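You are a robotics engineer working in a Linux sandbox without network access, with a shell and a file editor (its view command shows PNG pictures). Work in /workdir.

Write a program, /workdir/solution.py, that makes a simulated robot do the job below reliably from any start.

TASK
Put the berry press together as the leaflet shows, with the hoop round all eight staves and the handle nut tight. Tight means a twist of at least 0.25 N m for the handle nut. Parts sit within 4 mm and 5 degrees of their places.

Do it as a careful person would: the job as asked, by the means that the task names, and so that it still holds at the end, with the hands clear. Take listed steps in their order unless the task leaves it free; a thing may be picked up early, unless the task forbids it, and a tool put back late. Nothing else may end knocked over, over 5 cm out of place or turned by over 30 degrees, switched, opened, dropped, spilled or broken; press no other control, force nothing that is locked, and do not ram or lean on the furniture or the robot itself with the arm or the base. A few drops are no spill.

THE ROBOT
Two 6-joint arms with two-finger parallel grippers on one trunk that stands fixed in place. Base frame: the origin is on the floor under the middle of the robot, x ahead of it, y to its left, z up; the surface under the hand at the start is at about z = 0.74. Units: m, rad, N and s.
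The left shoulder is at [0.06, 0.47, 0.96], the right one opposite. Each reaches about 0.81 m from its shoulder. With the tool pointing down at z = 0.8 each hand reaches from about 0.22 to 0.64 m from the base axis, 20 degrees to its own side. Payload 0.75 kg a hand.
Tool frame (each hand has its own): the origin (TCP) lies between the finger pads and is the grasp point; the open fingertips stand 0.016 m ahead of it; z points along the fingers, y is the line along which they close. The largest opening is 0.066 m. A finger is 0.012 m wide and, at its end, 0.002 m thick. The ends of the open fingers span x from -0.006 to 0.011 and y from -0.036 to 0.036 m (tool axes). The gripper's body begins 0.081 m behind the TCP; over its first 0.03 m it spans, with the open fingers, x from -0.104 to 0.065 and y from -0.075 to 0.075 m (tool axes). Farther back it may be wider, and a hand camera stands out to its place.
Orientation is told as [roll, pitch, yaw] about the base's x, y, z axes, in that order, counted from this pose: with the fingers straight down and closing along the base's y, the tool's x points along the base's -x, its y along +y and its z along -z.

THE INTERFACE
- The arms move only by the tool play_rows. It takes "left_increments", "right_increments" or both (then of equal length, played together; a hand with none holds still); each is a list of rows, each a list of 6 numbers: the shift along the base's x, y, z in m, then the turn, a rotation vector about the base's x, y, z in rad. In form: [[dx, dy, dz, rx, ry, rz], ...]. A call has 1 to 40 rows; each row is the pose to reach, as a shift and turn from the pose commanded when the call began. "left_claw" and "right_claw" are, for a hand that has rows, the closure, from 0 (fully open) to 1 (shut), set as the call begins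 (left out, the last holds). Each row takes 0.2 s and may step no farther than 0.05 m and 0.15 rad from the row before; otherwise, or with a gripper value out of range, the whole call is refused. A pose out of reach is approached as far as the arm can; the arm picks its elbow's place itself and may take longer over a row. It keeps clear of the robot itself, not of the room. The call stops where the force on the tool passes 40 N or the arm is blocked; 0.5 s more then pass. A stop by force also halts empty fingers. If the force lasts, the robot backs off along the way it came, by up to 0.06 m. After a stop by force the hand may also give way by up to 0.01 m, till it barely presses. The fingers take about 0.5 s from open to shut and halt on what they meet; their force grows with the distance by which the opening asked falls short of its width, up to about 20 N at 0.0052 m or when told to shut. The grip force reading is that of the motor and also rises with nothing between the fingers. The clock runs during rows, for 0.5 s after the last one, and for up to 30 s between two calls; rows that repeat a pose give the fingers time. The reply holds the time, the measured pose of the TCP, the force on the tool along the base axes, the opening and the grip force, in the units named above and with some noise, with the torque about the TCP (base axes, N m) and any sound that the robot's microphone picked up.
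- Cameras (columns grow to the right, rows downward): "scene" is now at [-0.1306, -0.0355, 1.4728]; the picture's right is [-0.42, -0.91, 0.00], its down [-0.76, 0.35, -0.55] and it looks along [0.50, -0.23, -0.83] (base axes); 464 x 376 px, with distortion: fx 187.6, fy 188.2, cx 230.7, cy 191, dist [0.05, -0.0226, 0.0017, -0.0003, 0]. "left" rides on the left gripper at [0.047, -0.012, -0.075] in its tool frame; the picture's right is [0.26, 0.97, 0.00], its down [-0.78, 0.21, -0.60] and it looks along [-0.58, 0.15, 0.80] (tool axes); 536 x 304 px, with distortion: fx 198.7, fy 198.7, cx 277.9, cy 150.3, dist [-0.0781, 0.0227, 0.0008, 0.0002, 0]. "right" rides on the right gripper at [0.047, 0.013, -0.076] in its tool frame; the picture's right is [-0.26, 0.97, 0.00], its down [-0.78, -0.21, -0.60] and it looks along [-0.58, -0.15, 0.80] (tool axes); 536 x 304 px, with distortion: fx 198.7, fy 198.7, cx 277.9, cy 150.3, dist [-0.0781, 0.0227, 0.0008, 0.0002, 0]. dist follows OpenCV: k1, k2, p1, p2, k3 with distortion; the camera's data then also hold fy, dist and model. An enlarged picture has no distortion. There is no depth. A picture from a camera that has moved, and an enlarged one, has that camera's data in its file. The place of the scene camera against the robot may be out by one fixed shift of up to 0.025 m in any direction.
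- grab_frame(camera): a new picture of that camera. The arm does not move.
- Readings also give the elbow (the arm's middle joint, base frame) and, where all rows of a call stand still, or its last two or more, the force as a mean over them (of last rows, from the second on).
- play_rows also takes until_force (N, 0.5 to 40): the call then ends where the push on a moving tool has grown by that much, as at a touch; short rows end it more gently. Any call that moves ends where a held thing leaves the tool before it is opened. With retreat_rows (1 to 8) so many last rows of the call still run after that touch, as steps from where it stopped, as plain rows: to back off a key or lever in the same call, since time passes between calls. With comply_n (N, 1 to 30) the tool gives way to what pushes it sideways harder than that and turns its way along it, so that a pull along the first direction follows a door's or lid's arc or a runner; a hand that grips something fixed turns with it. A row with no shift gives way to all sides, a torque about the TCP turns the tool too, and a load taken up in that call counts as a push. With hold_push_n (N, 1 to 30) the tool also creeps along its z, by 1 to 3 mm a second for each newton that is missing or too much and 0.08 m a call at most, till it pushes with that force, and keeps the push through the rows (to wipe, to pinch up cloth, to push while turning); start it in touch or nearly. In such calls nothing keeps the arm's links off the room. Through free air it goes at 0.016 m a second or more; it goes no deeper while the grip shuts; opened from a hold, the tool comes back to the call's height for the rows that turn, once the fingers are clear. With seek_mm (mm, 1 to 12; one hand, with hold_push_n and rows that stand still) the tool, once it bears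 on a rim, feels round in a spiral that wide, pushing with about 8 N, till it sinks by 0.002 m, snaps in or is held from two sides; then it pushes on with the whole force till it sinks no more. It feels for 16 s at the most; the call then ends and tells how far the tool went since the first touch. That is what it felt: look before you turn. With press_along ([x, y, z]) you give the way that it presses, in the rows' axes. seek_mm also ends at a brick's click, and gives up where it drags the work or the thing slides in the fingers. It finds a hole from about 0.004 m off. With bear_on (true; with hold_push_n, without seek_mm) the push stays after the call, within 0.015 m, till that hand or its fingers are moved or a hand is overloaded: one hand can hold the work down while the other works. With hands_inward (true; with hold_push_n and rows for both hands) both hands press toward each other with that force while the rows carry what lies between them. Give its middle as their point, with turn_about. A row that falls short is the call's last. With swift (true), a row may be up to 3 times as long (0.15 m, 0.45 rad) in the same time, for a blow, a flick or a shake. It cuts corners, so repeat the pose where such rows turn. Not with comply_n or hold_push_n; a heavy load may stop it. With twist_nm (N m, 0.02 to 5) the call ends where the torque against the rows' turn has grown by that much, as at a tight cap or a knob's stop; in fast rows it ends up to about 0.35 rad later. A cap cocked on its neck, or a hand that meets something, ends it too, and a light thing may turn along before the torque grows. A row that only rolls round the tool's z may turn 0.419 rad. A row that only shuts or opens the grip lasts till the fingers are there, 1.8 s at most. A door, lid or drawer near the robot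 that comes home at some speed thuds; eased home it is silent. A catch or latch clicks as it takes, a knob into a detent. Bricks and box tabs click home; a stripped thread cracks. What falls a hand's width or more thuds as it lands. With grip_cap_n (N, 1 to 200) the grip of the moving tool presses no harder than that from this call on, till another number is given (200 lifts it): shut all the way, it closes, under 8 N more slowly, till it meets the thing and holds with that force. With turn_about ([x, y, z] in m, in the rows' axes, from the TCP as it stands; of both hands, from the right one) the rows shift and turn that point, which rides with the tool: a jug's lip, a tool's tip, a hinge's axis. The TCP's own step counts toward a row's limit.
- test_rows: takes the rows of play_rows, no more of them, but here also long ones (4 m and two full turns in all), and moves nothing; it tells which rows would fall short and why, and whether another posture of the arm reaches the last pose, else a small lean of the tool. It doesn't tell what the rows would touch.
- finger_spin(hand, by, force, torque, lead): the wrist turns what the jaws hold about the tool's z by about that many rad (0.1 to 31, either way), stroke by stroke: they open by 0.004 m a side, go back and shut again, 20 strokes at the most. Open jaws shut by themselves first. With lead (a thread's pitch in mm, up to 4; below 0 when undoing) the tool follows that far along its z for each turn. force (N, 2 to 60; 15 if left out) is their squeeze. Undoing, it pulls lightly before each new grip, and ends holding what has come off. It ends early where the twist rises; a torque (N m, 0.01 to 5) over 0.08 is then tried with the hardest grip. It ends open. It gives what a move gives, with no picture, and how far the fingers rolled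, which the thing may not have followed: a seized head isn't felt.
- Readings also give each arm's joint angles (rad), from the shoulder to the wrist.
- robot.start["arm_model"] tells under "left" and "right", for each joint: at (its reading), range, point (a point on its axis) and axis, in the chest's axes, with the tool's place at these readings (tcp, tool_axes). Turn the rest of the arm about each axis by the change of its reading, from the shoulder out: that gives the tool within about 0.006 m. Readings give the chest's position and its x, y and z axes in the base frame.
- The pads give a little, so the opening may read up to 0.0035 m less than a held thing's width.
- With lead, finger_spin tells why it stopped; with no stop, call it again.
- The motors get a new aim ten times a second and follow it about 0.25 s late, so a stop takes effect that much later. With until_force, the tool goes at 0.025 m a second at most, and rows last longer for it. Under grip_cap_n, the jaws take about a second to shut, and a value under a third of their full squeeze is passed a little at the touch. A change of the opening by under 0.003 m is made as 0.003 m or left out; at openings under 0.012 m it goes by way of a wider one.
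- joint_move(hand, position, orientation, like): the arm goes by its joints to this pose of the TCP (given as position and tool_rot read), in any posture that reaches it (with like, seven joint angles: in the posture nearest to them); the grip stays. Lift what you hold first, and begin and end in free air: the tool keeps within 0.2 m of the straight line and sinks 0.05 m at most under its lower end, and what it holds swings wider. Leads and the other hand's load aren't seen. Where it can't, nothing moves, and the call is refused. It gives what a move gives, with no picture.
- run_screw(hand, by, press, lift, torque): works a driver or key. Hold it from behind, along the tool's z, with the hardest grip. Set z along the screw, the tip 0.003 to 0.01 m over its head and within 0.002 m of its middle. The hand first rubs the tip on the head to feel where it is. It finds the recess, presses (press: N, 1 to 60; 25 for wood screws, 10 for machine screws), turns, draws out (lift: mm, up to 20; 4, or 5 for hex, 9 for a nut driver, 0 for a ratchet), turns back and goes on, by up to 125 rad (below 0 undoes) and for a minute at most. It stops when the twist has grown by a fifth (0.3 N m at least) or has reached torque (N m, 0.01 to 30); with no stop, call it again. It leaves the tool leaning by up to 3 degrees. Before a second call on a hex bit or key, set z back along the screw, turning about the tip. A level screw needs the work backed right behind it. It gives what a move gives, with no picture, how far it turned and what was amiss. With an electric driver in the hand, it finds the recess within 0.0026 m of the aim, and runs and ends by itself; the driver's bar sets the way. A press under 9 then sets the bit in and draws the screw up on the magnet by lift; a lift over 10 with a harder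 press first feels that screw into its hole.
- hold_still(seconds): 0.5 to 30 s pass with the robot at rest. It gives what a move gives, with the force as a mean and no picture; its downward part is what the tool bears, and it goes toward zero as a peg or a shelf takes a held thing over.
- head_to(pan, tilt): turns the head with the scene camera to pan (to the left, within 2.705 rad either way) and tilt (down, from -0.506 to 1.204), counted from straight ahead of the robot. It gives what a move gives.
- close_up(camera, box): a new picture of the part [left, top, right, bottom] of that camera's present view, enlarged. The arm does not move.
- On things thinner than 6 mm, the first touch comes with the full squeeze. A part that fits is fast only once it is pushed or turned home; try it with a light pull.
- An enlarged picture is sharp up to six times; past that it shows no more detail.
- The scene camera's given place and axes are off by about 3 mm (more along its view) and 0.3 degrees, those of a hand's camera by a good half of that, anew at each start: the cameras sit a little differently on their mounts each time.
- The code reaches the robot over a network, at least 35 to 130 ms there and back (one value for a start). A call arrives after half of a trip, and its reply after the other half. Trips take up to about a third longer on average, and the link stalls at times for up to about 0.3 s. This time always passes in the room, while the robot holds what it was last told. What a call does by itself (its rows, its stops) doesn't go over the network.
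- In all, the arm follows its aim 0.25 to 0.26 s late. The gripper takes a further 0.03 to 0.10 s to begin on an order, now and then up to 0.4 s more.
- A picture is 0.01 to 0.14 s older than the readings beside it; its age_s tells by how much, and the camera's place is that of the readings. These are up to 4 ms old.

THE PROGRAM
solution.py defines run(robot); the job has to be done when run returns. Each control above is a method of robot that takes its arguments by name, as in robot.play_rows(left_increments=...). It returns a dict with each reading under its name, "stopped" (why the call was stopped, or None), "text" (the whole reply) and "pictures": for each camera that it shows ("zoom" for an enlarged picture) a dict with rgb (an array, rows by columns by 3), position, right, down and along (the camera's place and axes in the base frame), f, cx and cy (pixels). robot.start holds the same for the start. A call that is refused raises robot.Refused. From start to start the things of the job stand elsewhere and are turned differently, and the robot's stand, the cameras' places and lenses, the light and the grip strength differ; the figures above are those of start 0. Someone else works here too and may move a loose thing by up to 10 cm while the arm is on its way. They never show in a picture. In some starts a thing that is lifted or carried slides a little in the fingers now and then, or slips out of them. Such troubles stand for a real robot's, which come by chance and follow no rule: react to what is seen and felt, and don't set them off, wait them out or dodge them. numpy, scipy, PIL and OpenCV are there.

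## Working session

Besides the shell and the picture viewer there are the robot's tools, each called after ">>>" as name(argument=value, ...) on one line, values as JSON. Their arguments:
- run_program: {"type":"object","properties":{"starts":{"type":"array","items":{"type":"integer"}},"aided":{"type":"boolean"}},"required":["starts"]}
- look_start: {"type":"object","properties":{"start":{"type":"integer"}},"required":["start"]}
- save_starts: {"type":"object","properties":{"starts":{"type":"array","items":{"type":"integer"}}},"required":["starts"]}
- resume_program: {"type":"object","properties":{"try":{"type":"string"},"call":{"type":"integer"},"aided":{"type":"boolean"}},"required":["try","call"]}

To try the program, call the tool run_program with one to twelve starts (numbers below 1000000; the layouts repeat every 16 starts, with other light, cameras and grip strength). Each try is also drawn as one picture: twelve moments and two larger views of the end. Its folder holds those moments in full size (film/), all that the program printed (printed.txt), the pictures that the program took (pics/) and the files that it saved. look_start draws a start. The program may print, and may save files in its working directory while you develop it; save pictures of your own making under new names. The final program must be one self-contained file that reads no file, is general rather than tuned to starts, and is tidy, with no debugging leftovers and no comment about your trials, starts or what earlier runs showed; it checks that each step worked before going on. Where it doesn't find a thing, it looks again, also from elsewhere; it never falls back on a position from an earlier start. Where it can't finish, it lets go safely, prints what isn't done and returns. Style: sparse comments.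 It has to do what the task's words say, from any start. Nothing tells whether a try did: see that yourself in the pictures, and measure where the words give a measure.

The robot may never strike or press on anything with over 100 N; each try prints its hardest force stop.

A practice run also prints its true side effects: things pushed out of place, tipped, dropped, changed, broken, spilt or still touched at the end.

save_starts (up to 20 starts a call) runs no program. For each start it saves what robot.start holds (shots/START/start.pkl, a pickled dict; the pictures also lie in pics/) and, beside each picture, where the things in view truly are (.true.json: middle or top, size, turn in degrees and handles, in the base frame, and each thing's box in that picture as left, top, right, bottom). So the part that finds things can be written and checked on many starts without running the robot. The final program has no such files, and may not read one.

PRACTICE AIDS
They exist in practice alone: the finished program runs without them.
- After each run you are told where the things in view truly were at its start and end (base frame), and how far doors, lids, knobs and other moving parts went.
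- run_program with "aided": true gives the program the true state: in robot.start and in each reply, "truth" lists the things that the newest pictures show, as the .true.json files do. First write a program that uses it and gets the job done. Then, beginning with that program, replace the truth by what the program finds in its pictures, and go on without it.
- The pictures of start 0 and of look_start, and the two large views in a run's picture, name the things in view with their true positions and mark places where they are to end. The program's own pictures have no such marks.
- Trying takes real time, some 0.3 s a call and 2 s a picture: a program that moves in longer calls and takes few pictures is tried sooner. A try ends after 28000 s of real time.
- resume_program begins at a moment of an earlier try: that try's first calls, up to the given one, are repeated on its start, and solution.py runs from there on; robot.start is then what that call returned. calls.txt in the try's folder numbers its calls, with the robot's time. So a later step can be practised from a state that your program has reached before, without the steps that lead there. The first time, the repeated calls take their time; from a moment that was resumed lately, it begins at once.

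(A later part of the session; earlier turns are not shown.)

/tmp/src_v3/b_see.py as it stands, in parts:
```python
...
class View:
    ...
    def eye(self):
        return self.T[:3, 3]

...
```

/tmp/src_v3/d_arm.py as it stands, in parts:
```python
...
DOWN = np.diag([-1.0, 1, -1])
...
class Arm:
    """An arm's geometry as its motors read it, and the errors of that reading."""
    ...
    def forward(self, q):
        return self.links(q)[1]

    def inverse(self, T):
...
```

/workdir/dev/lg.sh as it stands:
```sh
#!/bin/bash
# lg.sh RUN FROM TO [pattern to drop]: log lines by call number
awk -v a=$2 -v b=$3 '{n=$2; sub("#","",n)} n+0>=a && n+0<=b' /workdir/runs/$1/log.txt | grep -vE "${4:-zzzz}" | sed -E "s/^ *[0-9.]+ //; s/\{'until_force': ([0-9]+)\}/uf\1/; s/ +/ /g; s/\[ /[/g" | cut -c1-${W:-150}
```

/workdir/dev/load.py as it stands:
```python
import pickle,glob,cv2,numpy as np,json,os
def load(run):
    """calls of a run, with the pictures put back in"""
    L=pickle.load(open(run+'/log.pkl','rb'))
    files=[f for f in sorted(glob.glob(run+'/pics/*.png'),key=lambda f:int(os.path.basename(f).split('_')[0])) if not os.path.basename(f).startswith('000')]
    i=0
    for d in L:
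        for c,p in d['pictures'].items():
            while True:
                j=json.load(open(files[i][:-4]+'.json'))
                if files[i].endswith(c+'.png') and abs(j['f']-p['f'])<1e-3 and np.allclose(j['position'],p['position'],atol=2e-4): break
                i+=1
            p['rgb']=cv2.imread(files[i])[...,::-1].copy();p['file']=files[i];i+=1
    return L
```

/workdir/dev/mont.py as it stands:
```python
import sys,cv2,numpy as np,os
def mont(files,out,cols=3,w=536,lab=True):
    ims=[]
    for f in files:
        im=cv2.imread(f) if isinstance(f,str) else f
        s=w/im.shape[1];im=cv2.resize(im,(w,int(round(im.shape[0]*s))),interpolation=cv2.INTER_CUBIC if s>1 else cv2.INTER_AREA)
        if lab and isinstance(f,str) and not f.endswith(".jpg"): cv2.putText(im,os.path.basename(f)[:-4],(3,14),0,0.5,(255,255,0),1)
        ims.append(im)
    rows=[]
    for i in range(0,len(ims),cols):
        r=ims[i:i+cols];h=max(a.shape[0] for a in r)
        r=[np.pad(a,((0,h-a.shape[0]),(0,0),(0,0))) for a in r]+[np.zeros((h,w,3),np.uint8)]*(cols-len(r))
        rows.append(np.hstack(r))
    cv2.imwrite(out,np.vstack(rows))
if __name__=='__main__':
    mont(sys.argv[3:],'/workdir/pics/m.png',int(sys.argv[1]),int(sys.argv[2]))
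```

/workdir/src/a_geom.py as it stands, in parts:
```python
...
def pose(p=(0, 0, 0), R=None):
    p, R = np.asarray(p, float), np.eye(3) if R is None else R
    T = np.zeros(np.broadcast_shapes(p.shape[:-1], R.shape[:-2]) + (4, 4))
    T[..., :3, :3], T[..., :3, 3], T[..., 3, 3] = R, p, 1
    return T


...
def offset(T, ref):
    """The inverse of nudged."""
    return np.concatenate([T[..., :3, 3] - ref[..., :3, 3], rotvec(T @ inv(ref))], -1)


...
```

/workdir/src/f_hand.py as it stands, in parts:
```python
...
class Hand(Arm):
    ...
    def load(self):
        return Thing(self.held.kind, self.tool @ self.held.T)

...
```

```bash
cd /workdir; W=150 dev/lg.sh 023_start22 640 673 "refit"; ls runs/023_start22 | grep -E "v06[4-7]" | tr '\n' ' '
```

```text
#640 play r 4 err [-5.7 -0.2 -7. ] [-0.1 1.5 -0.2] q 1.81 0.95 F [-1.5 -1.2 -11.2] gap 33.7 
#641 load sup 0.74 seen 224 [0.5 0.8 -0.1] [0.2 0.1 0.2] truth [-1.5 0. 1.6]
#642 play r 20 err [6.8 0. -2.7] [0.6 2.9 0.2] q 1.51 1.23 F [5.7 2.8 -0.9] gap 33.7 
#643 press sup 0.92 seen 619 [0.1 0.8 0.3] [-0.1 -0.1 -0.1]
#644 press(scene) sup 0.82 seen 1190 [-0.5 -0.1 0.9] [-0.2 0.1 0.4]
#645 load sup 0.81 seen 502 [0.1 0.6 -0.4] [-0.1 0.3 -0.3] truth [0.4 0.7 0.2]
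#646 play r 9 err [-2.1 -3. 5.4] [0.4 -0.2 0.4] q 1.75 0.94 F [2.5 -0.4 0.7] gap 33.7 
#647 press sup 0.92 seen 478 [0.2 0.4 0.6] [0.1 -0.1 0. ]
#648 press(scene) sup 0.82 seen 1024 [-0.6 -0.1 0.9] [-0.3 0. 0.5]
#649 load sup 0.74 seen 445 [-0. 0.2 -0.4] [0.1 -0.4 -0.1] truth [0.2 -0.1 0.9]
#650 play r 1 err [-0.2 -2.1 0.4] [-0.2 -0.2 -0.1] q 1.76 0.90 F [1.7 0.7 1.3] gap 33.7 
#651 play r 1 err [-1.8 -2.3 -2.5] [-0.7 0.2 -0. ] q 1.76 0.91 F [-9.3 -8.3 -4.2] gap 33.7 
#652 play r 1 err [-1.3 1.2 -1.4] [0.2 0.2 0.2] q 1.76 0.90 F [-7.6 -4.8 -5.2] gap 33.7 
#653 play r 1 err [0.2 0.5 -0.4] [0.3 0.2 -0.2] q 1.75 0.90 F [-5.5 -3.3 -6.8] gap 33.7 
#654 play r 3 err [2. -0.4 2.5] [-0.1 -0.3 -0.2] q 1.76 0.89 F [1.7 -0.6 0.8] gap 33.7 
#655 play r 1 err [-1.4 -0.3 -1.7] [-0.1 0.1 0.2] q 1.78 0.87 F [1.6 2.6 -1.1] gap 33.7 
#656 play r 1 err [-0.8 -1. -1.3] [0. 0.3 -0.2] q 1.78 0.88 F [-9.4 -6.2 -4.6] gap 33.7 
#657 play r 1 err [-0.1 -1. -0.6] [-0.1 0. -0.2] q 1.77 0.88 F [-5.9 -6.5 -4.7] gap 33.7 
#658 play r 1 err [-0. 1. 0.4] [0.2 0.1 0.2] q 1.77 0.88 F [-7.4 -6.2 -5.3] gap 33.7 
#659 play r 1 err [1.8 1. 1. ] [0.1 -0.5 0. ] q 1.77 0.87 F [0.6 -1.2 -4. ] gap 33.7 
#660 play r 1 p err [-1. -1.3 1.4] [-0.3 0. -0.3] q 1.77 0.88 F [-10. -7.2 -5. ] gap 33.7 
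#661 play r 5 u7 p err [0.3 0.5 0.6] [0. -0. 0.] q 1.78 0.85 F [0.8 1.1 0.2] gap 33.7 
#661 feel left 0.6 [0.2 0.5 0.6]
#662 play r 1 err [-0.1 -1.6 0.8] [-0. -0. -0.2] q 1.79 0.84 F [1.8 -0.4 1.2] gap 33.7 
#663 play r 1 err [-0.4 -1.5 -0.3] [-0.1 0. -0.2] q 1.79 0.84 F [-6.9 -7.1 -0.5] gap 33.7 
#664 play r 1 err [0. -0.8 -0.3] [-0.2 0. 0.1] q 1.78 0.84 F [-8.8 -8.7 -0.5] gap 33.5 
#665 play r 1 err [-0.1 -0.5 -0.3] [-0.2 0.1 0.1] q 1.78 0.85 F [-8.7 -9.5 -2. ] gap 33.5 
#666 play r 1 err [0.8 0.6 -0.1] [0.1 -0. -0.1] q 1.78 0.84 F [3.5 0.9 -0.1] gap 33.5 
#667 press sup 0.89 seen 515 [0.5 0.5 0.5] [-0.2 -0.2 -0.1]
#668 press(scene) sup 0.76 seen 901 [-0.3 0. 0.3] [-0.2 0. 0.4]
#669 load sup 0.82 seen 394 [-0. -0.7 0.5] [-0.2 -0.2 0.1] truth [0.2 0.7 0.7]
#670 play r 3 err [-0.4 -2.2 0.4] [-0.1 0.2 -0.3] q 1.78 0.84 F [-2.4 -5.4 -0.1] gap 38.9 
#671 play r 7 err [0.8 6.4 2.2] [0.5 -0.3 0.6] q 1.73 1.00 F [-0.5 -0.3 -5.3] gap 39.6 
#671 placed hoop truth [0.5 0.3 48.5]
#672 play r 27 err [2.2 1.3 7.6] [-0.8 2.8 0. ] q 1.58 1.94 F [-0.2 1. -6.2] gap 39.6 
#673 press(scene) sup 0.35 seen 1320 [0.1 -0. -0.5] [-0. 0. -0.]
#673 HOOP truth [0.5 0.3 48.5] [([0.445, -0.15, 0.815], 90.0, 3)] [5, 5, 5, 5, 5, 5, 5, 5]
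#673 PICK pressing disc right at [348.5 -312.5 754. ] rest 0 w 44 tilt 24 skew 0 cost 0.6 to [445.9 -131.8 845.5] None real 2142
v0641_load.jpg v0643_press.jpg v0644_press.jpg v0645_load.jpg v0645_loadscene.jpg v0647_press.jpg v0648_press.jpg v0649_load.jpg v0649_loadscene.jpg v0667_press.jpg v0668_press.jpg v0669_load.jpg v0669_loadscene.jpg v0673_press.jpg v0676_refit.jpg v0679_refit.jpg 
```

```bash
cd /workdir; python3 dev/mont.py 3 460 runs/023_start22/v0{648_press,667_press,668_press,669_load,673_press}.jpg runs/023_start23/v0491_press.jpg; W=150 dev/lg.sh 023_start23 486 491 "refit"; W=150 dev/lg.sh 023_start19 488 492 "refit"
```

```text
#486 press(scene) sup 0.82 seen 709 [-0. 0.1 0.5] [0.2 -0.1 -0.2]
#487 load sup 0.86 seen 302 [0.1 -0. 0.3] [-0.2 0. 0.1] truth [-1.4 0.3 -0.4]
#488 play r 3 err [-0.4 1. 0.5] [0.2 0.1 0.3] q 1.38 1.07 F [-1. 1.8 -3.8] gap 39.4 
#489 play r 7 err [3.1 1.7 9.6] [0.5 -0.6 0.3] q 1.32 1.22 F [1.2 -0.2 -5. ] gap 39.7 
#489 placed hoop truth [-2. -0.4 -0.5]
#490 play r 14 err [1. 2.9 12.6] [1.3 -0.9 -0.1] q 1.60 1.90 F [5.2 1.5 4.8] gap 39.7 
#491 press(scene) sup 0.82 seen 1271 [0.6 -0. 0.5] [0.2 -0.1 -0.3]
#491 HOOP truth [-2. -0.4 -0.5] [([0.446, -0.2, 0.864], -90.0, 0)] [0, 1, 0, 0, 0, 0, 0, 0]
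#491 PICK pressing disc right at [362.3 -428.6 754. ] rest 0 w 44 tilt 24 skew 0 cost 0.6 to [434.7 -217.2 845.5] None real 1678
#488 press(scene) sup 0.87 seen 860 [-0. 0.1 0.7] [-0. -0. 0.1]
#489 load sup 0.85 seen 396 [-0.1 -0.1 -0.1] [-0.2 0.2 -0.1] truth [-0.7 -1.1 -0. ]
#490 play r 3 err [-0.2 1.4 -0. ] [0. 0.1 -0. ] q 1.42 1.41 F [-6. -2. -2.] gap 39.2 
#491 play r 7 err [0.7 -1.2 -1.6] [-0.5 0.3 -0.2] q 1.24 1.61 F [-1.9 -1.1 -5.3] gap 40.0 
#491 placed hoop truth [-0.4 0.9 -0.5]
#492 play r 11 err [1.7 2.7 11.4] [1.3 -0.7 0.1] q 1.60 1.90 F [6.7 0.6 6.7] gap 40.0 
```

View /workdir/pics/m.png

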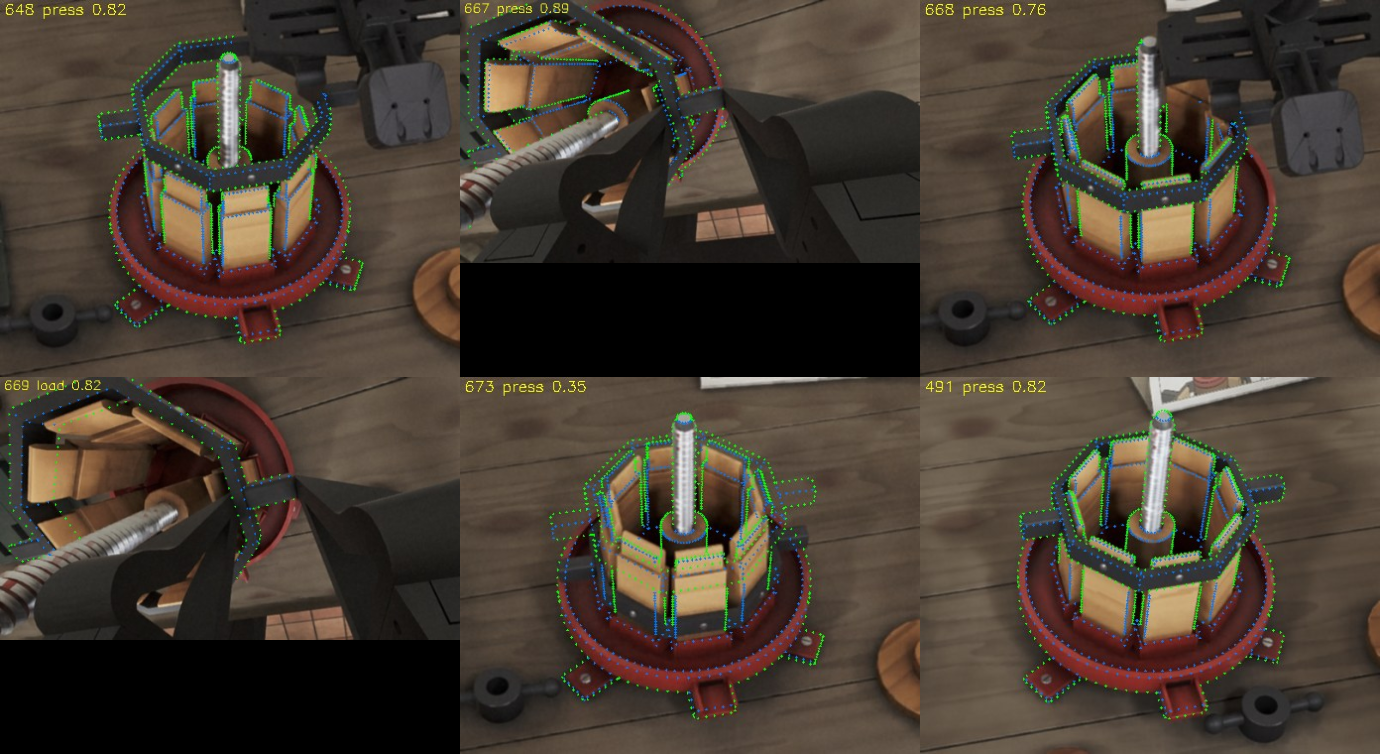

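```bash
cd /workdir; for a in "19 393 399" "22 380 385" "22 566 571" "23 181 186" "25 723 728" "25 913 918" "26 513 518" "27 654 659"; do set -- $a; W=120 dev/lg.sh 023_start$1 $2 $3 "refit|TROUBLE|FREE" | sed -E 's/\[[^]]*\] q/q/' | tail -5; echo; done
```

```text
#396 play r 5 u8 p err [1.7 -4.4 10.7] q 1.54 0.84 F [3.8 5.1 -2.3] gap 21.8 STOP
#397 play r 3 u8 p err [2.8 -3.1 11.1] q 1.53 0.83 F [1.5 4.1 -0.8] gap 21.8 STOP
#398 play r 1 p err [2.2 1.6 3.3] q 1.54 0.82 F [3.8 5.7 1.1] gap 21.8 
#399 play r 1 p err [1.6 0.3 2.2] q 1.54 0.82 F [1.6 2.1 0.4] gap 21.8 
#399 feel left 10.2 [2.5 -3.1 9.6]

#382 play r 5 u8 p err [-4.4 1.8 8. ] q 2.11 0.56 F [3.5 1.1 -5.9] gap 48.8 STOP
#383 play r 2 u8 p err [-0.7 1.4 5.7] q 2.10 0.55 F [4.5 1.3 -5.9] gap 48.8 STOP
#384 play r 1 p err [2.9 0.1 3.4] q 2.10 0.53 F [5. 0.6 -0.4] gap 48.8 
#385 play r 1 p err [1. -0.6 2.8] q 2.10 0.53 F [4.5 0.5 2.5] gap 48.8 
#385 feel left 5.0 [0.7 0.3 5.4]

#568 play r 1 p err [0.2 0.4 1.4] q 0.92 0.94 F [-11.7 -6.7 1.1] gap 48.8 
#569 play r 5 u8 p err [-7. -4.7 16.3] q 0.90 0.95 F [2.1 1.3 -0.9] gap 48.8 STOP
#570 play r 1 p err [-0.1 1.3 2.3] q 0.91 0.93 F [10.6 6.9 0. ] gap 48.8 
#571 play r 1 p err [-0.7 -0.3 2.3] q 0.91 0.93 F [-1.6 -1.2 -0.1] gap 48.8 
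#571 feel left 16.5 [-5.4 -4. 15. ]

#183 play r 1 p err [-1.9 0.2 0.7] q 1.43 0.95 F [2. 3.3 1.7] gap 21.9 
#184 play r 2 u8 p err [-3.6 -2. 4.7] q 1.42 0.96 F [1.3 2.2 -2.3] gap 21.9 STOP
#185 play r 1 p err [0.1 5.1 3.1] q 1.42 0.92 F [1.2 1.7 0. ] gap 21.9 
#186 play r 1 p err [-0.7 2.7 3. ] q 1.43 0.94 F [-1.2 -0.2 -0.6] gap 21.9 
#186 feel left 5.7 [-1.8 2.7 5.4]

#725 play r 5 u8 p err [-4.9 -2.6 15.5] q 1.09 1.05 F [3.5 8.2 -2. ] gap 66.1 STOP
#726 play r 4 u8 p err [-4.3 0.4 14.6] q 1.09 1.03 F [3.7 8.6 -1.6] gap 66.1 STOP
#727 play r 1 p err [-1. -0.5 2.4] q 1.09 1.04 F [-3.6 -9. 0.4] gap 66.1 
#728 play r 1 p err [-1.3 1.8 3.6] q 1.08 1.04 F [-5.5 -12.3 2.6] gap 66.1 
#728 feel left 15.4 [-3.4 1.2 15.2]

#915 play r 1 p err [-0.6 0.1 0.8] q 1.22 0.96 F [1.9 3.3 1.9] gap 49.8 
#916 play r 3 u8 p err [-8.9 -0.4 6. ] q 1.22 0.97 F [2.2 3.5 -2.6] gap 49.8 STOP
#917 play r 1 p err [-2.7 0.9 2.7] q 1.21 0.97 F [-5. -7.1 1.8] gap 49.8 
#918 play r 1 p err [0.1 3.3 4.5] q 1.20 0.97 F [-6.8 -9.7 3. ] gap 49.8 
#918 feel left 11.7 [-4.2 4. 10.9]

#515 play r 4 u8 p err [-4.9 -6.5 10.7] q 1.21 0.82 F [1.6 8.1 -3. ] gap 21.7 STOP
#516 play r 3 u8 p err [-3.7 -4. 10. ] q 1.21 0.80 F [2.3 11.3 -0.1] gap 21.7 STOP
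#517 play r 1 p err [-1. -2.1 3.7] q 1.21 0.82 F [-2.5 -10.7 -0.5] gap 21.7 
#518 play r 1 p err [0.3 0.9 3.2] q 1.19 0.82 F [-4.1 -14.6 0.8] gap 21.7 
#518 feel left 12.2 [-2.2 -2.6 11.9]

#656 play r 5 u8 p err [-6.6 -3.1 15.3] q 1.20 0.70 F [4.1 10.1 -2.4] gap 66.0 STOP
#657 play r 4 u8 p err [-5.8 -1.9 16.6] q 1.19 0.71 F [4.5 9.4 -0.7] gap 66.0 STOP
#658 play r 1 p err [-0.9 3.2 5.7] q 1.18 0.72 F [-6.6 -13.3 1.7] gap 66.0 
#659 play r 1 p err [0. 3.5 3.7] q 1.18 0.71 F [2.6 5. 1.9] gap 66.0 
#659 feel left 18.6 [-4.9 -0.7 18.5]
```

```bash
cd /workdir/dev; export OMP_NUM_THREADS=1 OPENBLAS_NUM_THREADS=1; cat > t_slack.py <<'E'
from lib import *
np.set_printoptions(precision=2)
A=Arm('right')
def qof(d): return A.inverse(pose(d['right_position'],Rotation.from_euler('xyz',d['right_tool_rot']).as_matrix()@DOWN))
def jac(q): T=A.forward(q); return np.array([offset(A.forward(q+1e-6*e),T)/1e-6 for e in np.eye(6)])
L=pickle.load(open('/workdir/runs/009_start8/log.pkl','rb'));sets=[]
for p in(0,1):
    D=[d for d in L if isinstance(d['tag'],tuple) and len(d['tag'])==3 and d['tag'][0]==p]
    sets.append([(A.inverse(pose(*d['cmd']['right'])),qof(d),d['right_contact_force'],d['right_torque']) for d in D])
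sets.append([(o[1],o[2],o[4],o[5]) for o in pickle.load(open('/workdir/runs/022_start8/x.pkl','rb'))[1:]])
for R in sets:
    S=np.array([r[0]-r[1] for r in R])*1e3;S-=S.mean(0);W=np.array([np.r_[r[2],r[3]] for r in R]);J=jac(R[0][1])
    print('q',R[0][1],'sd',S.std(0))
    X_=np.c_[W,np.ones(len(W))];c=np.linalg.lstsq(X_,S,rcond=None)[0];print(' free fit res',(S-X_@c).std(0))
    # W as a function of slack
    c=np.linalg.lstsq(np.c_[S,np.ones(len(S))],W,rcond=None)[0];print(' W res',(W-np.c_[S,np.ones(len(S))]@c).std(0),'W sd',W.std(0),'const',c[6]);print(c[:6])
    print(' J',J[:,:3].ravel())
E
python3 t_slack.py
```

```text
q [0.55 0.21 1.5  0.01 1.44 0.55] sd [2.45 4.36 4.02 2.14 3.15 3.29]
 free fit res [2.03 2.43 3.11 1.95 2.57 2.71]
 W res [1.87 1.21 0.9  0.07 0.08 0.05] W sd [3.5  2.19 2.08 0.07 0.09 0.07] const [-0.72 -0.43 -0.21 -0.01  0.01  0.  ]
[[ 0.19 -0.05  0.05 -0.   -0.    0.01]
 [-0.28 -0.16  0.15 -0.    0.    0.  ]
 [ 0.49  0.33  0.34 -0.   -0.   -0.  ]
 [ 0.01 -0.02 -0.03 -0.01 -0.01  0.01]
 [ 0.8   0.49  0.38 -0.    0.    0.  ]
 [ 0.15  0.05  0.06 -0.    0.    0.01]]
 J [-0.22  0.35  0.    0.03  0.02 -0.42 -0.21 -0.13 -0.3  -0.1   0.17  0.   -0.17 -0.1   0.    0.    0.    0.  ]
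q [ 0.66  0.37  1.38 -0.04  0.79  0.88] sd [2.48 5.48 4.33 3.27 4.56 3.37]
 free fit res [2.21 2.4  3.68 2.8  3.39 3.12]
 W res [2.18 1.81 1.02 0.08 0.1  0.05] W sd [4.1  3.17 1.93 0.08 0.11 0.06] const [-1.44 -1.51 -0.1  -0.02 -0.    0.01]
[[ 0.17 -0.01  0.03  0.    0.    0.  ]
 [-0.41 -0.32  0.13 -0.   -0.    0.  ]
 [ 0.38  0.27  0.26 -0.   -0.    0.  ]
 [ 0.   -0.1  -0.04 -0.01 -0.01  0.01]
 [ 0.59  0.46  0.25  0.   -0.   -0.  ]
 [-0.14 -0.13 -0.09 -0.   -0.01  0.01]]
 J [-0.35  0.45  0.    0.03  0.02 -0.57 -0.17 -0.14 -0.41 -0.09  0.11 -0.01 -0.13 -0.11 -0.11  0.    0.    0.  ]
q [0.43 0.14 1.43 0.01 1.59 0.44] sd [3.83 7.13 5.1  3.5  4.24 4.89]
 free fit res [2.76 3.32 3.77 2.6  3.78 3.54]
 W res [1.91 0.96 1.3  0.06 0.08 0.04] W sd [3.89 2.02 2.53 0.07 0.09 0.06] const [ 1.95  1.16 -0.76 -0.   -0.   -0.02]
[[ 0.15  0.04 -0.04 -0.    0.01 -0.01]
 [-0.15 -0.1   0.16 -0.    0.    0.  ]
 [ 0.62  0.33  0.54 -0.01  0.01 -0.  ]
 [ 0.02 -0.06 -0.01  0.    0.    0.01]
 [ 0.65  0.31  0.41 -0.    0.   -0.  ]
 [-0.09 -0.04 -0.01 -0.    0.    0.01]]
 J [-0.17  0.36  0.    0.08  0.04 -0.4  -0.18 -0.08 -0.3  -0.08  0.18  0.   -0.18 -0.08  0.    0.    0.    0.  ]
```

```bash
cd /workdir/dev; export OMP_NUM_THREADS=1 OPENBLAS_NUM_THREADS=1; sed -i '/^for R in sets/,$d' t_slack.py; cat >> t_slack.py <<'E'
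for p,R in enumerate(sets[:2]):
    for j in range(3):
        E=R[20*j:20*j+20];S=np.array([(r[0]-r[1])[j] for r in E])*1e3;J=jac(E[0][1])[:,:3]
        T=np.array([-J[:3]@r[2] for r in E]);T2=np.array([-np.linalg.solve(J[:3].T,J.T@J@r[2]) for r in E])
        print(p,j,'s ',' '.join('%4.0f'%x for x in S-S.mean()));print('    t ',' '.join('%4.1f'%x for x in T[:,j]));
        if j:print('    to',' '.join('%4.1f'%x for x in T[:,3-j]))
O=pickle.load(open('/workdir/runs/022_start8/x.pkl','rb'))
for tag in('C','C3','Ed','Eu','F'):
    T=np.array([-jac(o[2])[:3,:3]@o[4] for o in O if o[0]==tag])[-14:];print(tag,T.mean(0),T.std(0))
E
python3 t_slack.py
```

```text
0 0 s    -4   -0    4    8    7    3   -1   -4   -3   -6   -4   -4   -3   -7   -6   -1    3    6    6    8
    t  -0.3  0.1  0.2  0.1  0.1 -0.2  0.0  0.0 -0.4 -0.5 -0.6 -0.3 -0.2 -0.4 -0.4 -0.0  0.4 -0.2  0.7  0.5
0 1 s     4    9    6   11   16   12    5    2   -4   -9  -13  -15  -14  -11  -12   -7   -2    3    9    9
    t   0.7  1.7  0.9  0.9  1.6  1.1 -0.8 -0.7 -0.8 -1.5 -1.2 -1.1 -1.6 -1.0 -1.0 -1.2 -0.3 -0.5  0.3 -0.2
    to  0.8  2.0  0.8  0.4  1.6  0.0 -2.7 -0.8 -1.0 -2.5  0.1  0.3 -0.0  1.0  0.7 -0.1  0.4 -1.5 -0.5 -1.2
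0 2 s     6   10   13    7    2   -5   -9   -6   -5   -4  -12   -9   -5   -7   -6    1    7    6    9    5
    t   0.5  1.3  0.8  1.9  2.0 -1.3 -2.7 -3.1 -3.3 -2.3 -2.5 -2.8 -3.2 -3.4 -3.5  2.0  2.2  2.0  0.5  2.1
    to  1.1  1.6  1.3  1.2  0.8 -0.3 -1.2 -1.1 -1.1 -0.4 -0.8 -1.4 -1.1 -0.7 -1.2  0.9  1.7  1.1  0.4  1.2
1 0 s     2    1    3    5    7    3   -1   -4   -4   -3   -7   -4   -5   -5   -6   -2    3    6    8    5
    t  -0.0  0.6  0.2  0.7  0.4  0.6  0.2 -0.4 -0.5 -0.5  0.1  0.4 -0.8 -0.5 -0.1 -0.3  0.4 -0.3  0.4 -0.1
1 1 s    12   14   13   14   13    7    3   -2   -7  -13  -12  -15  -14  -15  -13   -7   -3    3    8   13
    t   0.8  1.1  0.6  1.1  0.6 -0.7 -0.3 -0.9 -1.5 -2.5 -1.1 -2.7 -1.9 -1.6 -1.3  0.1 -2.3 -0.9 -0.4  1.1
    to  0.1  0.3 -0.5 -0.3 -1.3 -3.2 -0.7 -0.3 -0.8 -0.5  1.2 -0.9 -0.4  0.2  0.9  2.2 -1.7 -1.2 -2.0  0.6
1 2 s    -1   -3    0    3    3   -5   -6  -11  -12   -6   -9   -2    1   -5    2   11   10   11   10    9
    t   2.1  1.4  1.7  0.8  2.1 -2.6 -3.4 -3.3 -1.3 -2.8 -1.1 -3.1 -3.9 -3.6 -3.1  0.6  0.6  1.0  2.2  2.0
    to  2.4  2.0  1.4  1.5  2.1 -0.7 -0.9 -1.1 -0.5 -0.5 -0.1 -0.9 -1.6 -1.7 -1.1  0.8  0.9  1.6  1.7  1.6
C [-0.31 -1.22  0.01] [0.16 0.5  1.05]
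C3 [-0.01 -1.35 -1.71] [0.17 0.37 0.82]
Ed [-0.02  1.24  1.69] [0.22 0.25 0.28]
Eu [ 0.18 -1.11 -2.78] [0.2  0.13 0.12]
F [-0.01 -0.29 -0.62] [0.3  0.48 1.35]
```

```bash
cd /workdir; f(){ W=135 dev/lg.sh 023_start$1 $2 $3 "${4:-play . [0-9]+ err|FREE}" | sed -E 's/\[[^]]*\] q/q/'; echo; }; f 25 425 439; f 25 530 545; f 25 558 567; f 25 842 856; f 19 522 529; f 23 674 683; f 27 550 557; grep -E "found|SEARCH" runs/023_start21/log.txt | grep -E "sleeve|SEARCH" | cut -c1-100
```

```text
#425 play r 27 err [1.5 2.5 9.8] q 1.58 1.94 F [0.7 -0.5 -4.4] gap 13.7 
#426 play l 15 err [-1.7 -1.8 -11.7] q 1.36 1.11 F [-10.4 4.5 -2.8] gap 34.7 
#427 play l 14 err [-1.7 5.4 -4.4] q 1.26 0.45 F [0.4 -1.7 3.7] gap 34.7 
#428 play l 1 err [-0.9 -1. -0.7] q 1.23 0.49 F [-8.2 7. 4.4] gap 34.7 
#429 refit stave [663.9 41. 790. ] score 0.89 shown 1.00 [-2. 0.2] rise -0.4 yaw -0.8
#429 refit stave [670.1 -69.3 790. ] score 0.81 shown 0.74 [0.2 -2.4] rise -0.2 yaw -1.7
#430 play l 4 err [0.6 0.4 -0.3] q 1.07 0.49 F [-11.4 9.5 4. ] gap 34.7 
#431 refit stave [664.2 40.9 790. ] score 0.90 shown 1.00 [0.2 -0.1] rise -1.1 yaw 0.0
#432 play l 1 p err [-0.2 0.7 0.4] q 1.06 0.48 F [-11.2 9.5 3.3] gap 34.7 
#433 play l 5 u8 p err [-0.1 1.8 -2.3] q 0.93 0.49 F [-12.5 10.3 4.4] gap 34.7 
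#433 feel left -0.8 [-0.1 1.8 -2.3]
#434 play l 1 err [0.9 1.5 -1.9] q 0.92 0.50 F [-9.4 7.8 3.8] gap 34.7 
#435 play l 1 err [-1.8 -1.7 -2.7] q 0.91 0.50 F [-1. 0.5 -1.3] gap 34.7 
#436 play l 1 err [-0.1 0.4 -2.3] q 0.92 0.50 F [11.6 -10.3 -3.5] gap 34.7 
#437 play l 1 err [1.2 1.6 -1.4] q 0.92 0.50 F [11.5 -10.2 -4.1] gap 34.7 
#438 play l 1 err [-1.7 1.3 -5.5] q 0.93 0.49 F [12.5 -11.6 -6.7] gap 34.7 
#439 play l 3 err [-0.1 -0.1 1.5] q 0.93 0.49 F [8.4 -7.4 -0.2] gap 10.6 
#439 TROUBLE the fingers missed their grip

#530 play r 1 err [0.3 -0.6 -0.8] q 1.02 0.57 F [1.9 -0.6 -6.4] gap 41.7 
#531 refit stave [668.7 -63.9 790. ] score 0.90 shown 0.71 [-0.9 3. ] rise -1.3 yaw 0.5
#532 play r 4 err [1.4 2.2 10.8] q 0.82 0.61 F [-16.1 -10.5 1.9] gap 41.7 
#533 play r 1 err [1. 2.9 5.8] q 0.81 0.61 F [-1.7 -0.3 2.6] gap 41.7 
#534 play r 1 err [-1.6 -0.3 -4.6] q 0.83 0.61 F [-0.6 0.2 2.7] gap 41.7 
#535 play r 1 err [0.3 1.2 1.3] q 0.81 0.63 F [-15.1 -8.4 1.2] gap 41.7 
#536 refit stave [669.2 -63.6 790. ] score 0.88 shown 0.70 [0.5 0.2] rise -1.1 yaw 0.6
#537 play r 1 p err [-0.8 -0. -3.8] q 0.79 0.63 F [-17.3 -9. 1.9] gap 41.7 
#538 play r 4 u8 p err [0.3 -3.3 -0.9] q 0.60 0.71 F [-19. -11.6 1.4] gap 41.7 
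#538 feel left 0.6 [0.3 -3.3 -0.9]
#539 play r 1 err [-2.2 1.1 -7.6] q 0.64 0.66 F [7.8 5.7 0.8] gap 41.7 
#540 play r 1 err [-1.3 0.5 -1.5] q 0.60 0.70 F [-18. -11.5 1.5] gap 41.7 
#541 play r 1 err [-0.1 2.5 1. ] q 0.59 0.70 F [8.1 5.9 1.9] gap 41.7 
#542 play r 1 err [-1.2 -1. -5.4] q 0.60 0.70 F [3.3 2.5 -1.7] gap 41.7 
#543 play r 1 err [-1.2 -1.1 -4.9] q 0.61 0.70 F [11.5 8.1 -4. ] gap 41.7 
#544 play r 3 err [0.1 0.5 1.3] q 0.59 0.71 F [-6.3 -3.7 -0.5] gap 10.6 
#544 TROUBLE the fingers missed their grip

#562 refit pressing disc [572.4 -640.2 754. ] score 0.95 shown 1.00 [0.1 -0.1] rise -0.6 yaw 1.6
#562 refit stave [669.2 -63.6 790. ] score 0.34 shown 1.00 [-0.7 -0.4] rise -0.1 yaw -19.7
#562 refit spacer [335.6 29.4 749. ] score 0.88 shown 1.00 [0.2 0.1] rise -1.0 yaw 0.6
#562 refit thrust head [359.4 -479.3 748. ] score 0.96 shown 1.00 [0.1 -0.1] rise -0.4 yaw 0.1
#562 refit brass ring [374.6 -631. 744. ] score 0.87 shown 1.00 [-0. 0.1] rise 0.0 yaw 6.1
#562 refit hoop [554.7 -426.3 748. ] score 0.89 shown 1.00 [0.1 -0.1] rise -0.9 yaw 0.0
#562 refit handle nut [485.4 -73.7 752. ] score 0.93 shown 1.00 [0. -0.] rise 0.1 yaw -0.0
#562 refit spacer [420.7 -379.2 749. ] score 0.97 shown 1.00 [-0.1 0.1] rise -0.8 yaw 2.5
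#562 found stave [666.1 -61.5 790. ] rest 0 score 0.85
#562 PICK stave right at [666.1 -61.5 790. ] rest 0 w 6 tilt 49 skew 0 cost 11.8 to [320. -60. 740.] 0 real 1782
#563 play r 21 err [-6.7 -0.8 -15.7] q 1.19 0.36 F [-0.7 -0.3 2.9] gap 21.6 
#564 play r 1 err [1.2 -1.6 -4.9] q 1.16 0.38 F [-0.5 0.2 -4.8] gap 21.6 
#565 play r 1 err [1.7 -1.8 -0.6] q 1.16 0.38 F [13.7 8.7 -4. ] gap 21.6 
#566 refit stave [659.5 -62.4 790. ] score 0.87 shown 0.76 [-6.7 -0.9] rise 1.5 yaw 0.4
#566 TROUBLE there is no room for the fingers at the stave

#842 load sup 0.91 seen 79 [0. 0. -0.7] [0.1 -0.3 0.1] truth [-0.2 -0.5 1. ]
#843 play r 3 err [-2.7 -3.5 -1.7] q 1.36 1.21 F [4.6 3.1 0.3] gap 44.5 
#844 play r 7 err [4.4 3.2 6.5] q 1.24 1.37 F [2. -0.4 -4.4] gap 44.5 
#844 placed thrust head truth [-1.7 0.3 -0.5]
#844 PICK brass ring right at [374.5 -631.1 744. ] rest 0 w 32 tilt 12 skew 0 cost 5.1 to [509.7 -214.8 925.5] None real 2480
#845 play r 17 err [-3.7 2.6 9.7] q 2.07 0.93 F [1.7 0.1 3.7] gap 48.4 
#846 play r 1 err [0.4 0.4 0. ] q 2.05 0.93 F [-6.4 4.8 1.8] gap 48.4 
#847 refit brass ring [377.5 -632.6 744. ] score 0.95 shown 1.00 [2.9 -1.5] rise -0.3 yaw -1.1
#848 play r 4 err [-1.2 0.5 0.3] q 2.07 0.82 F [0. -1.3 3.4] gap 48.4 
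#849 refit brass ring [377.3 -632.6 744. ] score 0.96 shown 1.00 [-0.2 0. ] rise -0.7 yaw 0.6
#850 play r 1 p err [-1.2 2. 0.1] q 2.07 0.82 F [-4.1 1.9 2.6] gap 48.4 
#851 play r 5 u8 p err [0.6 1.6 0.3] q 2.07 0.76 F [0.5 -0.5 4.2] gap 48.4 
#851 feel left -0.1 [0.6 1.6 0.3]
#852 play r 1 err [0. 2. -0.2] q 2.07 0.76 F [2.8 -0.8 1.1] gap 48.4 
#853 play r 1 err [-1.4 2.3 -1. ] q 2.08 0.75 F [5.6 -2.1 -1.9] gap 48.4 
#854 play r 1 err [0.5 -1.3 -0.2] q 2.08 0.74 F [3.2 -0.6 -4.5] gap 48.4 
#855 play r 1 err [0.4 0.1 0.6] q 2.07 0.75 F [-2.5 2.2 -4.3] gap 48.4 
#856 play r 3 err [0.6 -0.2 1. ] q 2.07 0.75 F [-2.4 2.2 -2.8] gap 0.0 
#856 TROUBLE the fingers missed their grip

#522 load sup 0.78 seen 92 [-0.1 -0.2 -0.1] [-0.1 -0.2 0.1] truth [0.2 -0.3 -0. ]
#523 play r 3 err [1. 0.4 -1.4] q 1.90 0.98 F [-1.8 -0.5 0.3] gap 52.2 
#524 play r 6 err [1.8 0.8 2.3] q 1.83 1.15 F [-1.7 0.8 -5.8] gap 52.2 
#524 placed pressing disc truth [-0.4 -0.1 -0.5]
#524 PICK spacer right at [378.5 -64.9 749. ] rest 0 w 54 tilt 0 skew 0 cost 1.2 to [440.9 -369.4 873.5] None real 1791
#525 play r 23 err [0.1 -3.8 -2.3] q 1.11 1.26 F [1.5 2.7 2.6] gap 65.9 
#526 play r 1 err [0. -2.2 -5.5] q 1.16 1.20 F [11.1 13.8 -4. ] gap 65.9 
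#527 play r 1 err [0.3 -1.2 -2.1] q 1.16 1.20 F [7.1 9. -4.8] gap 65.9 
#528 refit spacer [378.5 -64.9 749. ] score 0.00 shown 1.00 [-3.2 0.7] rise 0.2 yaw -0.2
#528 TROUBLE the spacer is not where it was

#674 load sup 0.89 seen 78 [-0. 0.1 -0.6] [0.1 -0.4 0.1] truth [-1. -0.6 0.9]
#675 play r 3 err [-0.8 0.8 0.3] q 1.57 1.12 F [-2.6 -3. 0.6] gap 44.3 
#676 play r 7 err [-0.4 0.3 -1.3] q 1.49 1.28 F [1.2 -0.2 -5. ] gap 44.3 
#676 placed thrust head truth [-1. 0.6 -0.5]
#676 PICK brass ring right at [301.8 -617.5 744. ] rest 0 w 32 tilt 12 skew 0 cost 5.2 to [434.7 -217.2 925.5] None real 2141
#677 play r 16 err [-1.2 1.6 2.1] q 1.74 1.31 F [9.7 0.9 -0.8] gap 48.3 
#678 play r 16 err [-1.3 3. 4.2] q 2.12 1.01 F [1.4 0. 3.2] gap 48.3 
#679 play r 1 err [-0.7 -0.1 -0.6] q 2.12 0.98 F [1.1 0.3 2.7] gap 48.3 
#680 refit brass ring [302.1 -616.7 744. ] score 1.00 shown 1.00 [0.3 0.8] rise 1.6 yaw -1.4
#681 play r 4 err [-0.9 0.4 0.5] q 2.17 0.87 F [1.2 -0.2 3.2] gap 48.3 
#682 refit brass ring [302.1 -616.7 744. ] score 0.00 shown 1.00 [0.1 0.1] rise 0.0 yaw -0.0
#682 TROUBLE the brass ring has been moved

#550 play r 1 p err [1. 0.9 3.1] q 1.57 0.72 F [-7.8 -8.1 7.9] gap 4.8 
#550 feel left 4.9 [1.6 0.8 4.8]
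#550 lower [1.6 0.8 0.8]
#551 load sup 0.76 seen 0 [7.8 -0.2 -6. ] [-0. 6.6 -0. ] truth [-5. 0.4 -0.9]
#552 play r 3 err [-0.7 -1.7 -6.4] q 1.57 0.72 F [-2.7 -2.2 0.6] gap 13.8 
#553 play r 7 err [1.4 1.9 1.8] q 1.65 0.81 F [5.1 9.7 -3.6] gap 13.8 
#553 placed stave truth [-0.7 -0.1 -0.5]
#553 PICK hoop right at [589.2 -359.8 748. ] rest 0 w 34 tilt 14 skew 0 cost 0.4 to [514.6 -54.7 855.5] None real 1885
#554 play r 22 err [-2.3 -0.3 5.7] q 1.66 1.02 F [1.7 1.7 3.5] gap 49.8 
#555 play r 1 err [-0.4 0.2 -1.2] q 1.69 0.96 F [5.1 1.3 1.7] gap 49.8 
#556 refit hoop [589.2 -359.8 748. ] score 0.01 shown 0.80 [-1.3 0.2] rise -0.2 yaw -3.9
#556 TROUBLE the hoop is not where it was

   7.2 #19   found sleeve [600.3  30.7 756.9] rest 1 score 0.68
   7.2 #19   found sleeve [363.4 167.8 775. ] rest 0 score 0.97
 168.6 #65 SEARCH ['stave']
```

```bash
cd /workdir; ls; wc -l src/* dev/*.py
```

```text
__pycache__
dev
pics
runs
shots
solution.py
src
start0
tab.py
   246 src/a_geom.py
   171 src/b_see.py
   163 src/c_find.py
   152 src/d_arm.py
   170 src/e_plan.py
   269 src/f_hand.py
   533 src/g_job.py
    16 dev/an1.py
     7 dev/an10.py
    38 dev/an2.py
    15 dev/an3.py
    23 dev/an4.py
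    10 dev/an5.py
     7 dev/an6.py
    19 dev/an7.py
     8 dev/an8.py
    15 dev/an9.py
    32 dev/basefit.py
    26 dev/basefit2.py
    10 dev/col.py
    47 dev/col2.py
    15 dev/dims.py
    40 dev/dims2.py
    21 dev/e1.py
    19 dev/e2.py
    42 dev/e3.py
    36 dev/e4.py
    20 dev/e5.py
     5 dev/ed.py
    49 dev/fing.py
   100 dev/geo_base.py
    40 dev/geo_base2.py
    48 dev/lib.py
    14 dev/load.py
    11 dev/m1.py
    33 dev/m2.py
    31 dev/m3.py
    41 dev/m4.py
    12 dev/m5.py
    15 dev/mkworld.py
    16 dev/mont.py
    42 dev/shapefit.py
    10 dev/t1.py
    16 dev/t2.py
     8 dev/t3.py
    24 dev/t4.py
    15 dev/t_cal.py
    15 dev/t_map.py
    38 dev/t_plan.py
    39 dev/t_plan2.py
    21 dev/t_pock.py
    19 dev/t_slack.py
    23 dev/t_survey.py
    19 dev/x1.py
    78 dev/xlib.py
   148 dev/zdev.py
  3100 total
```

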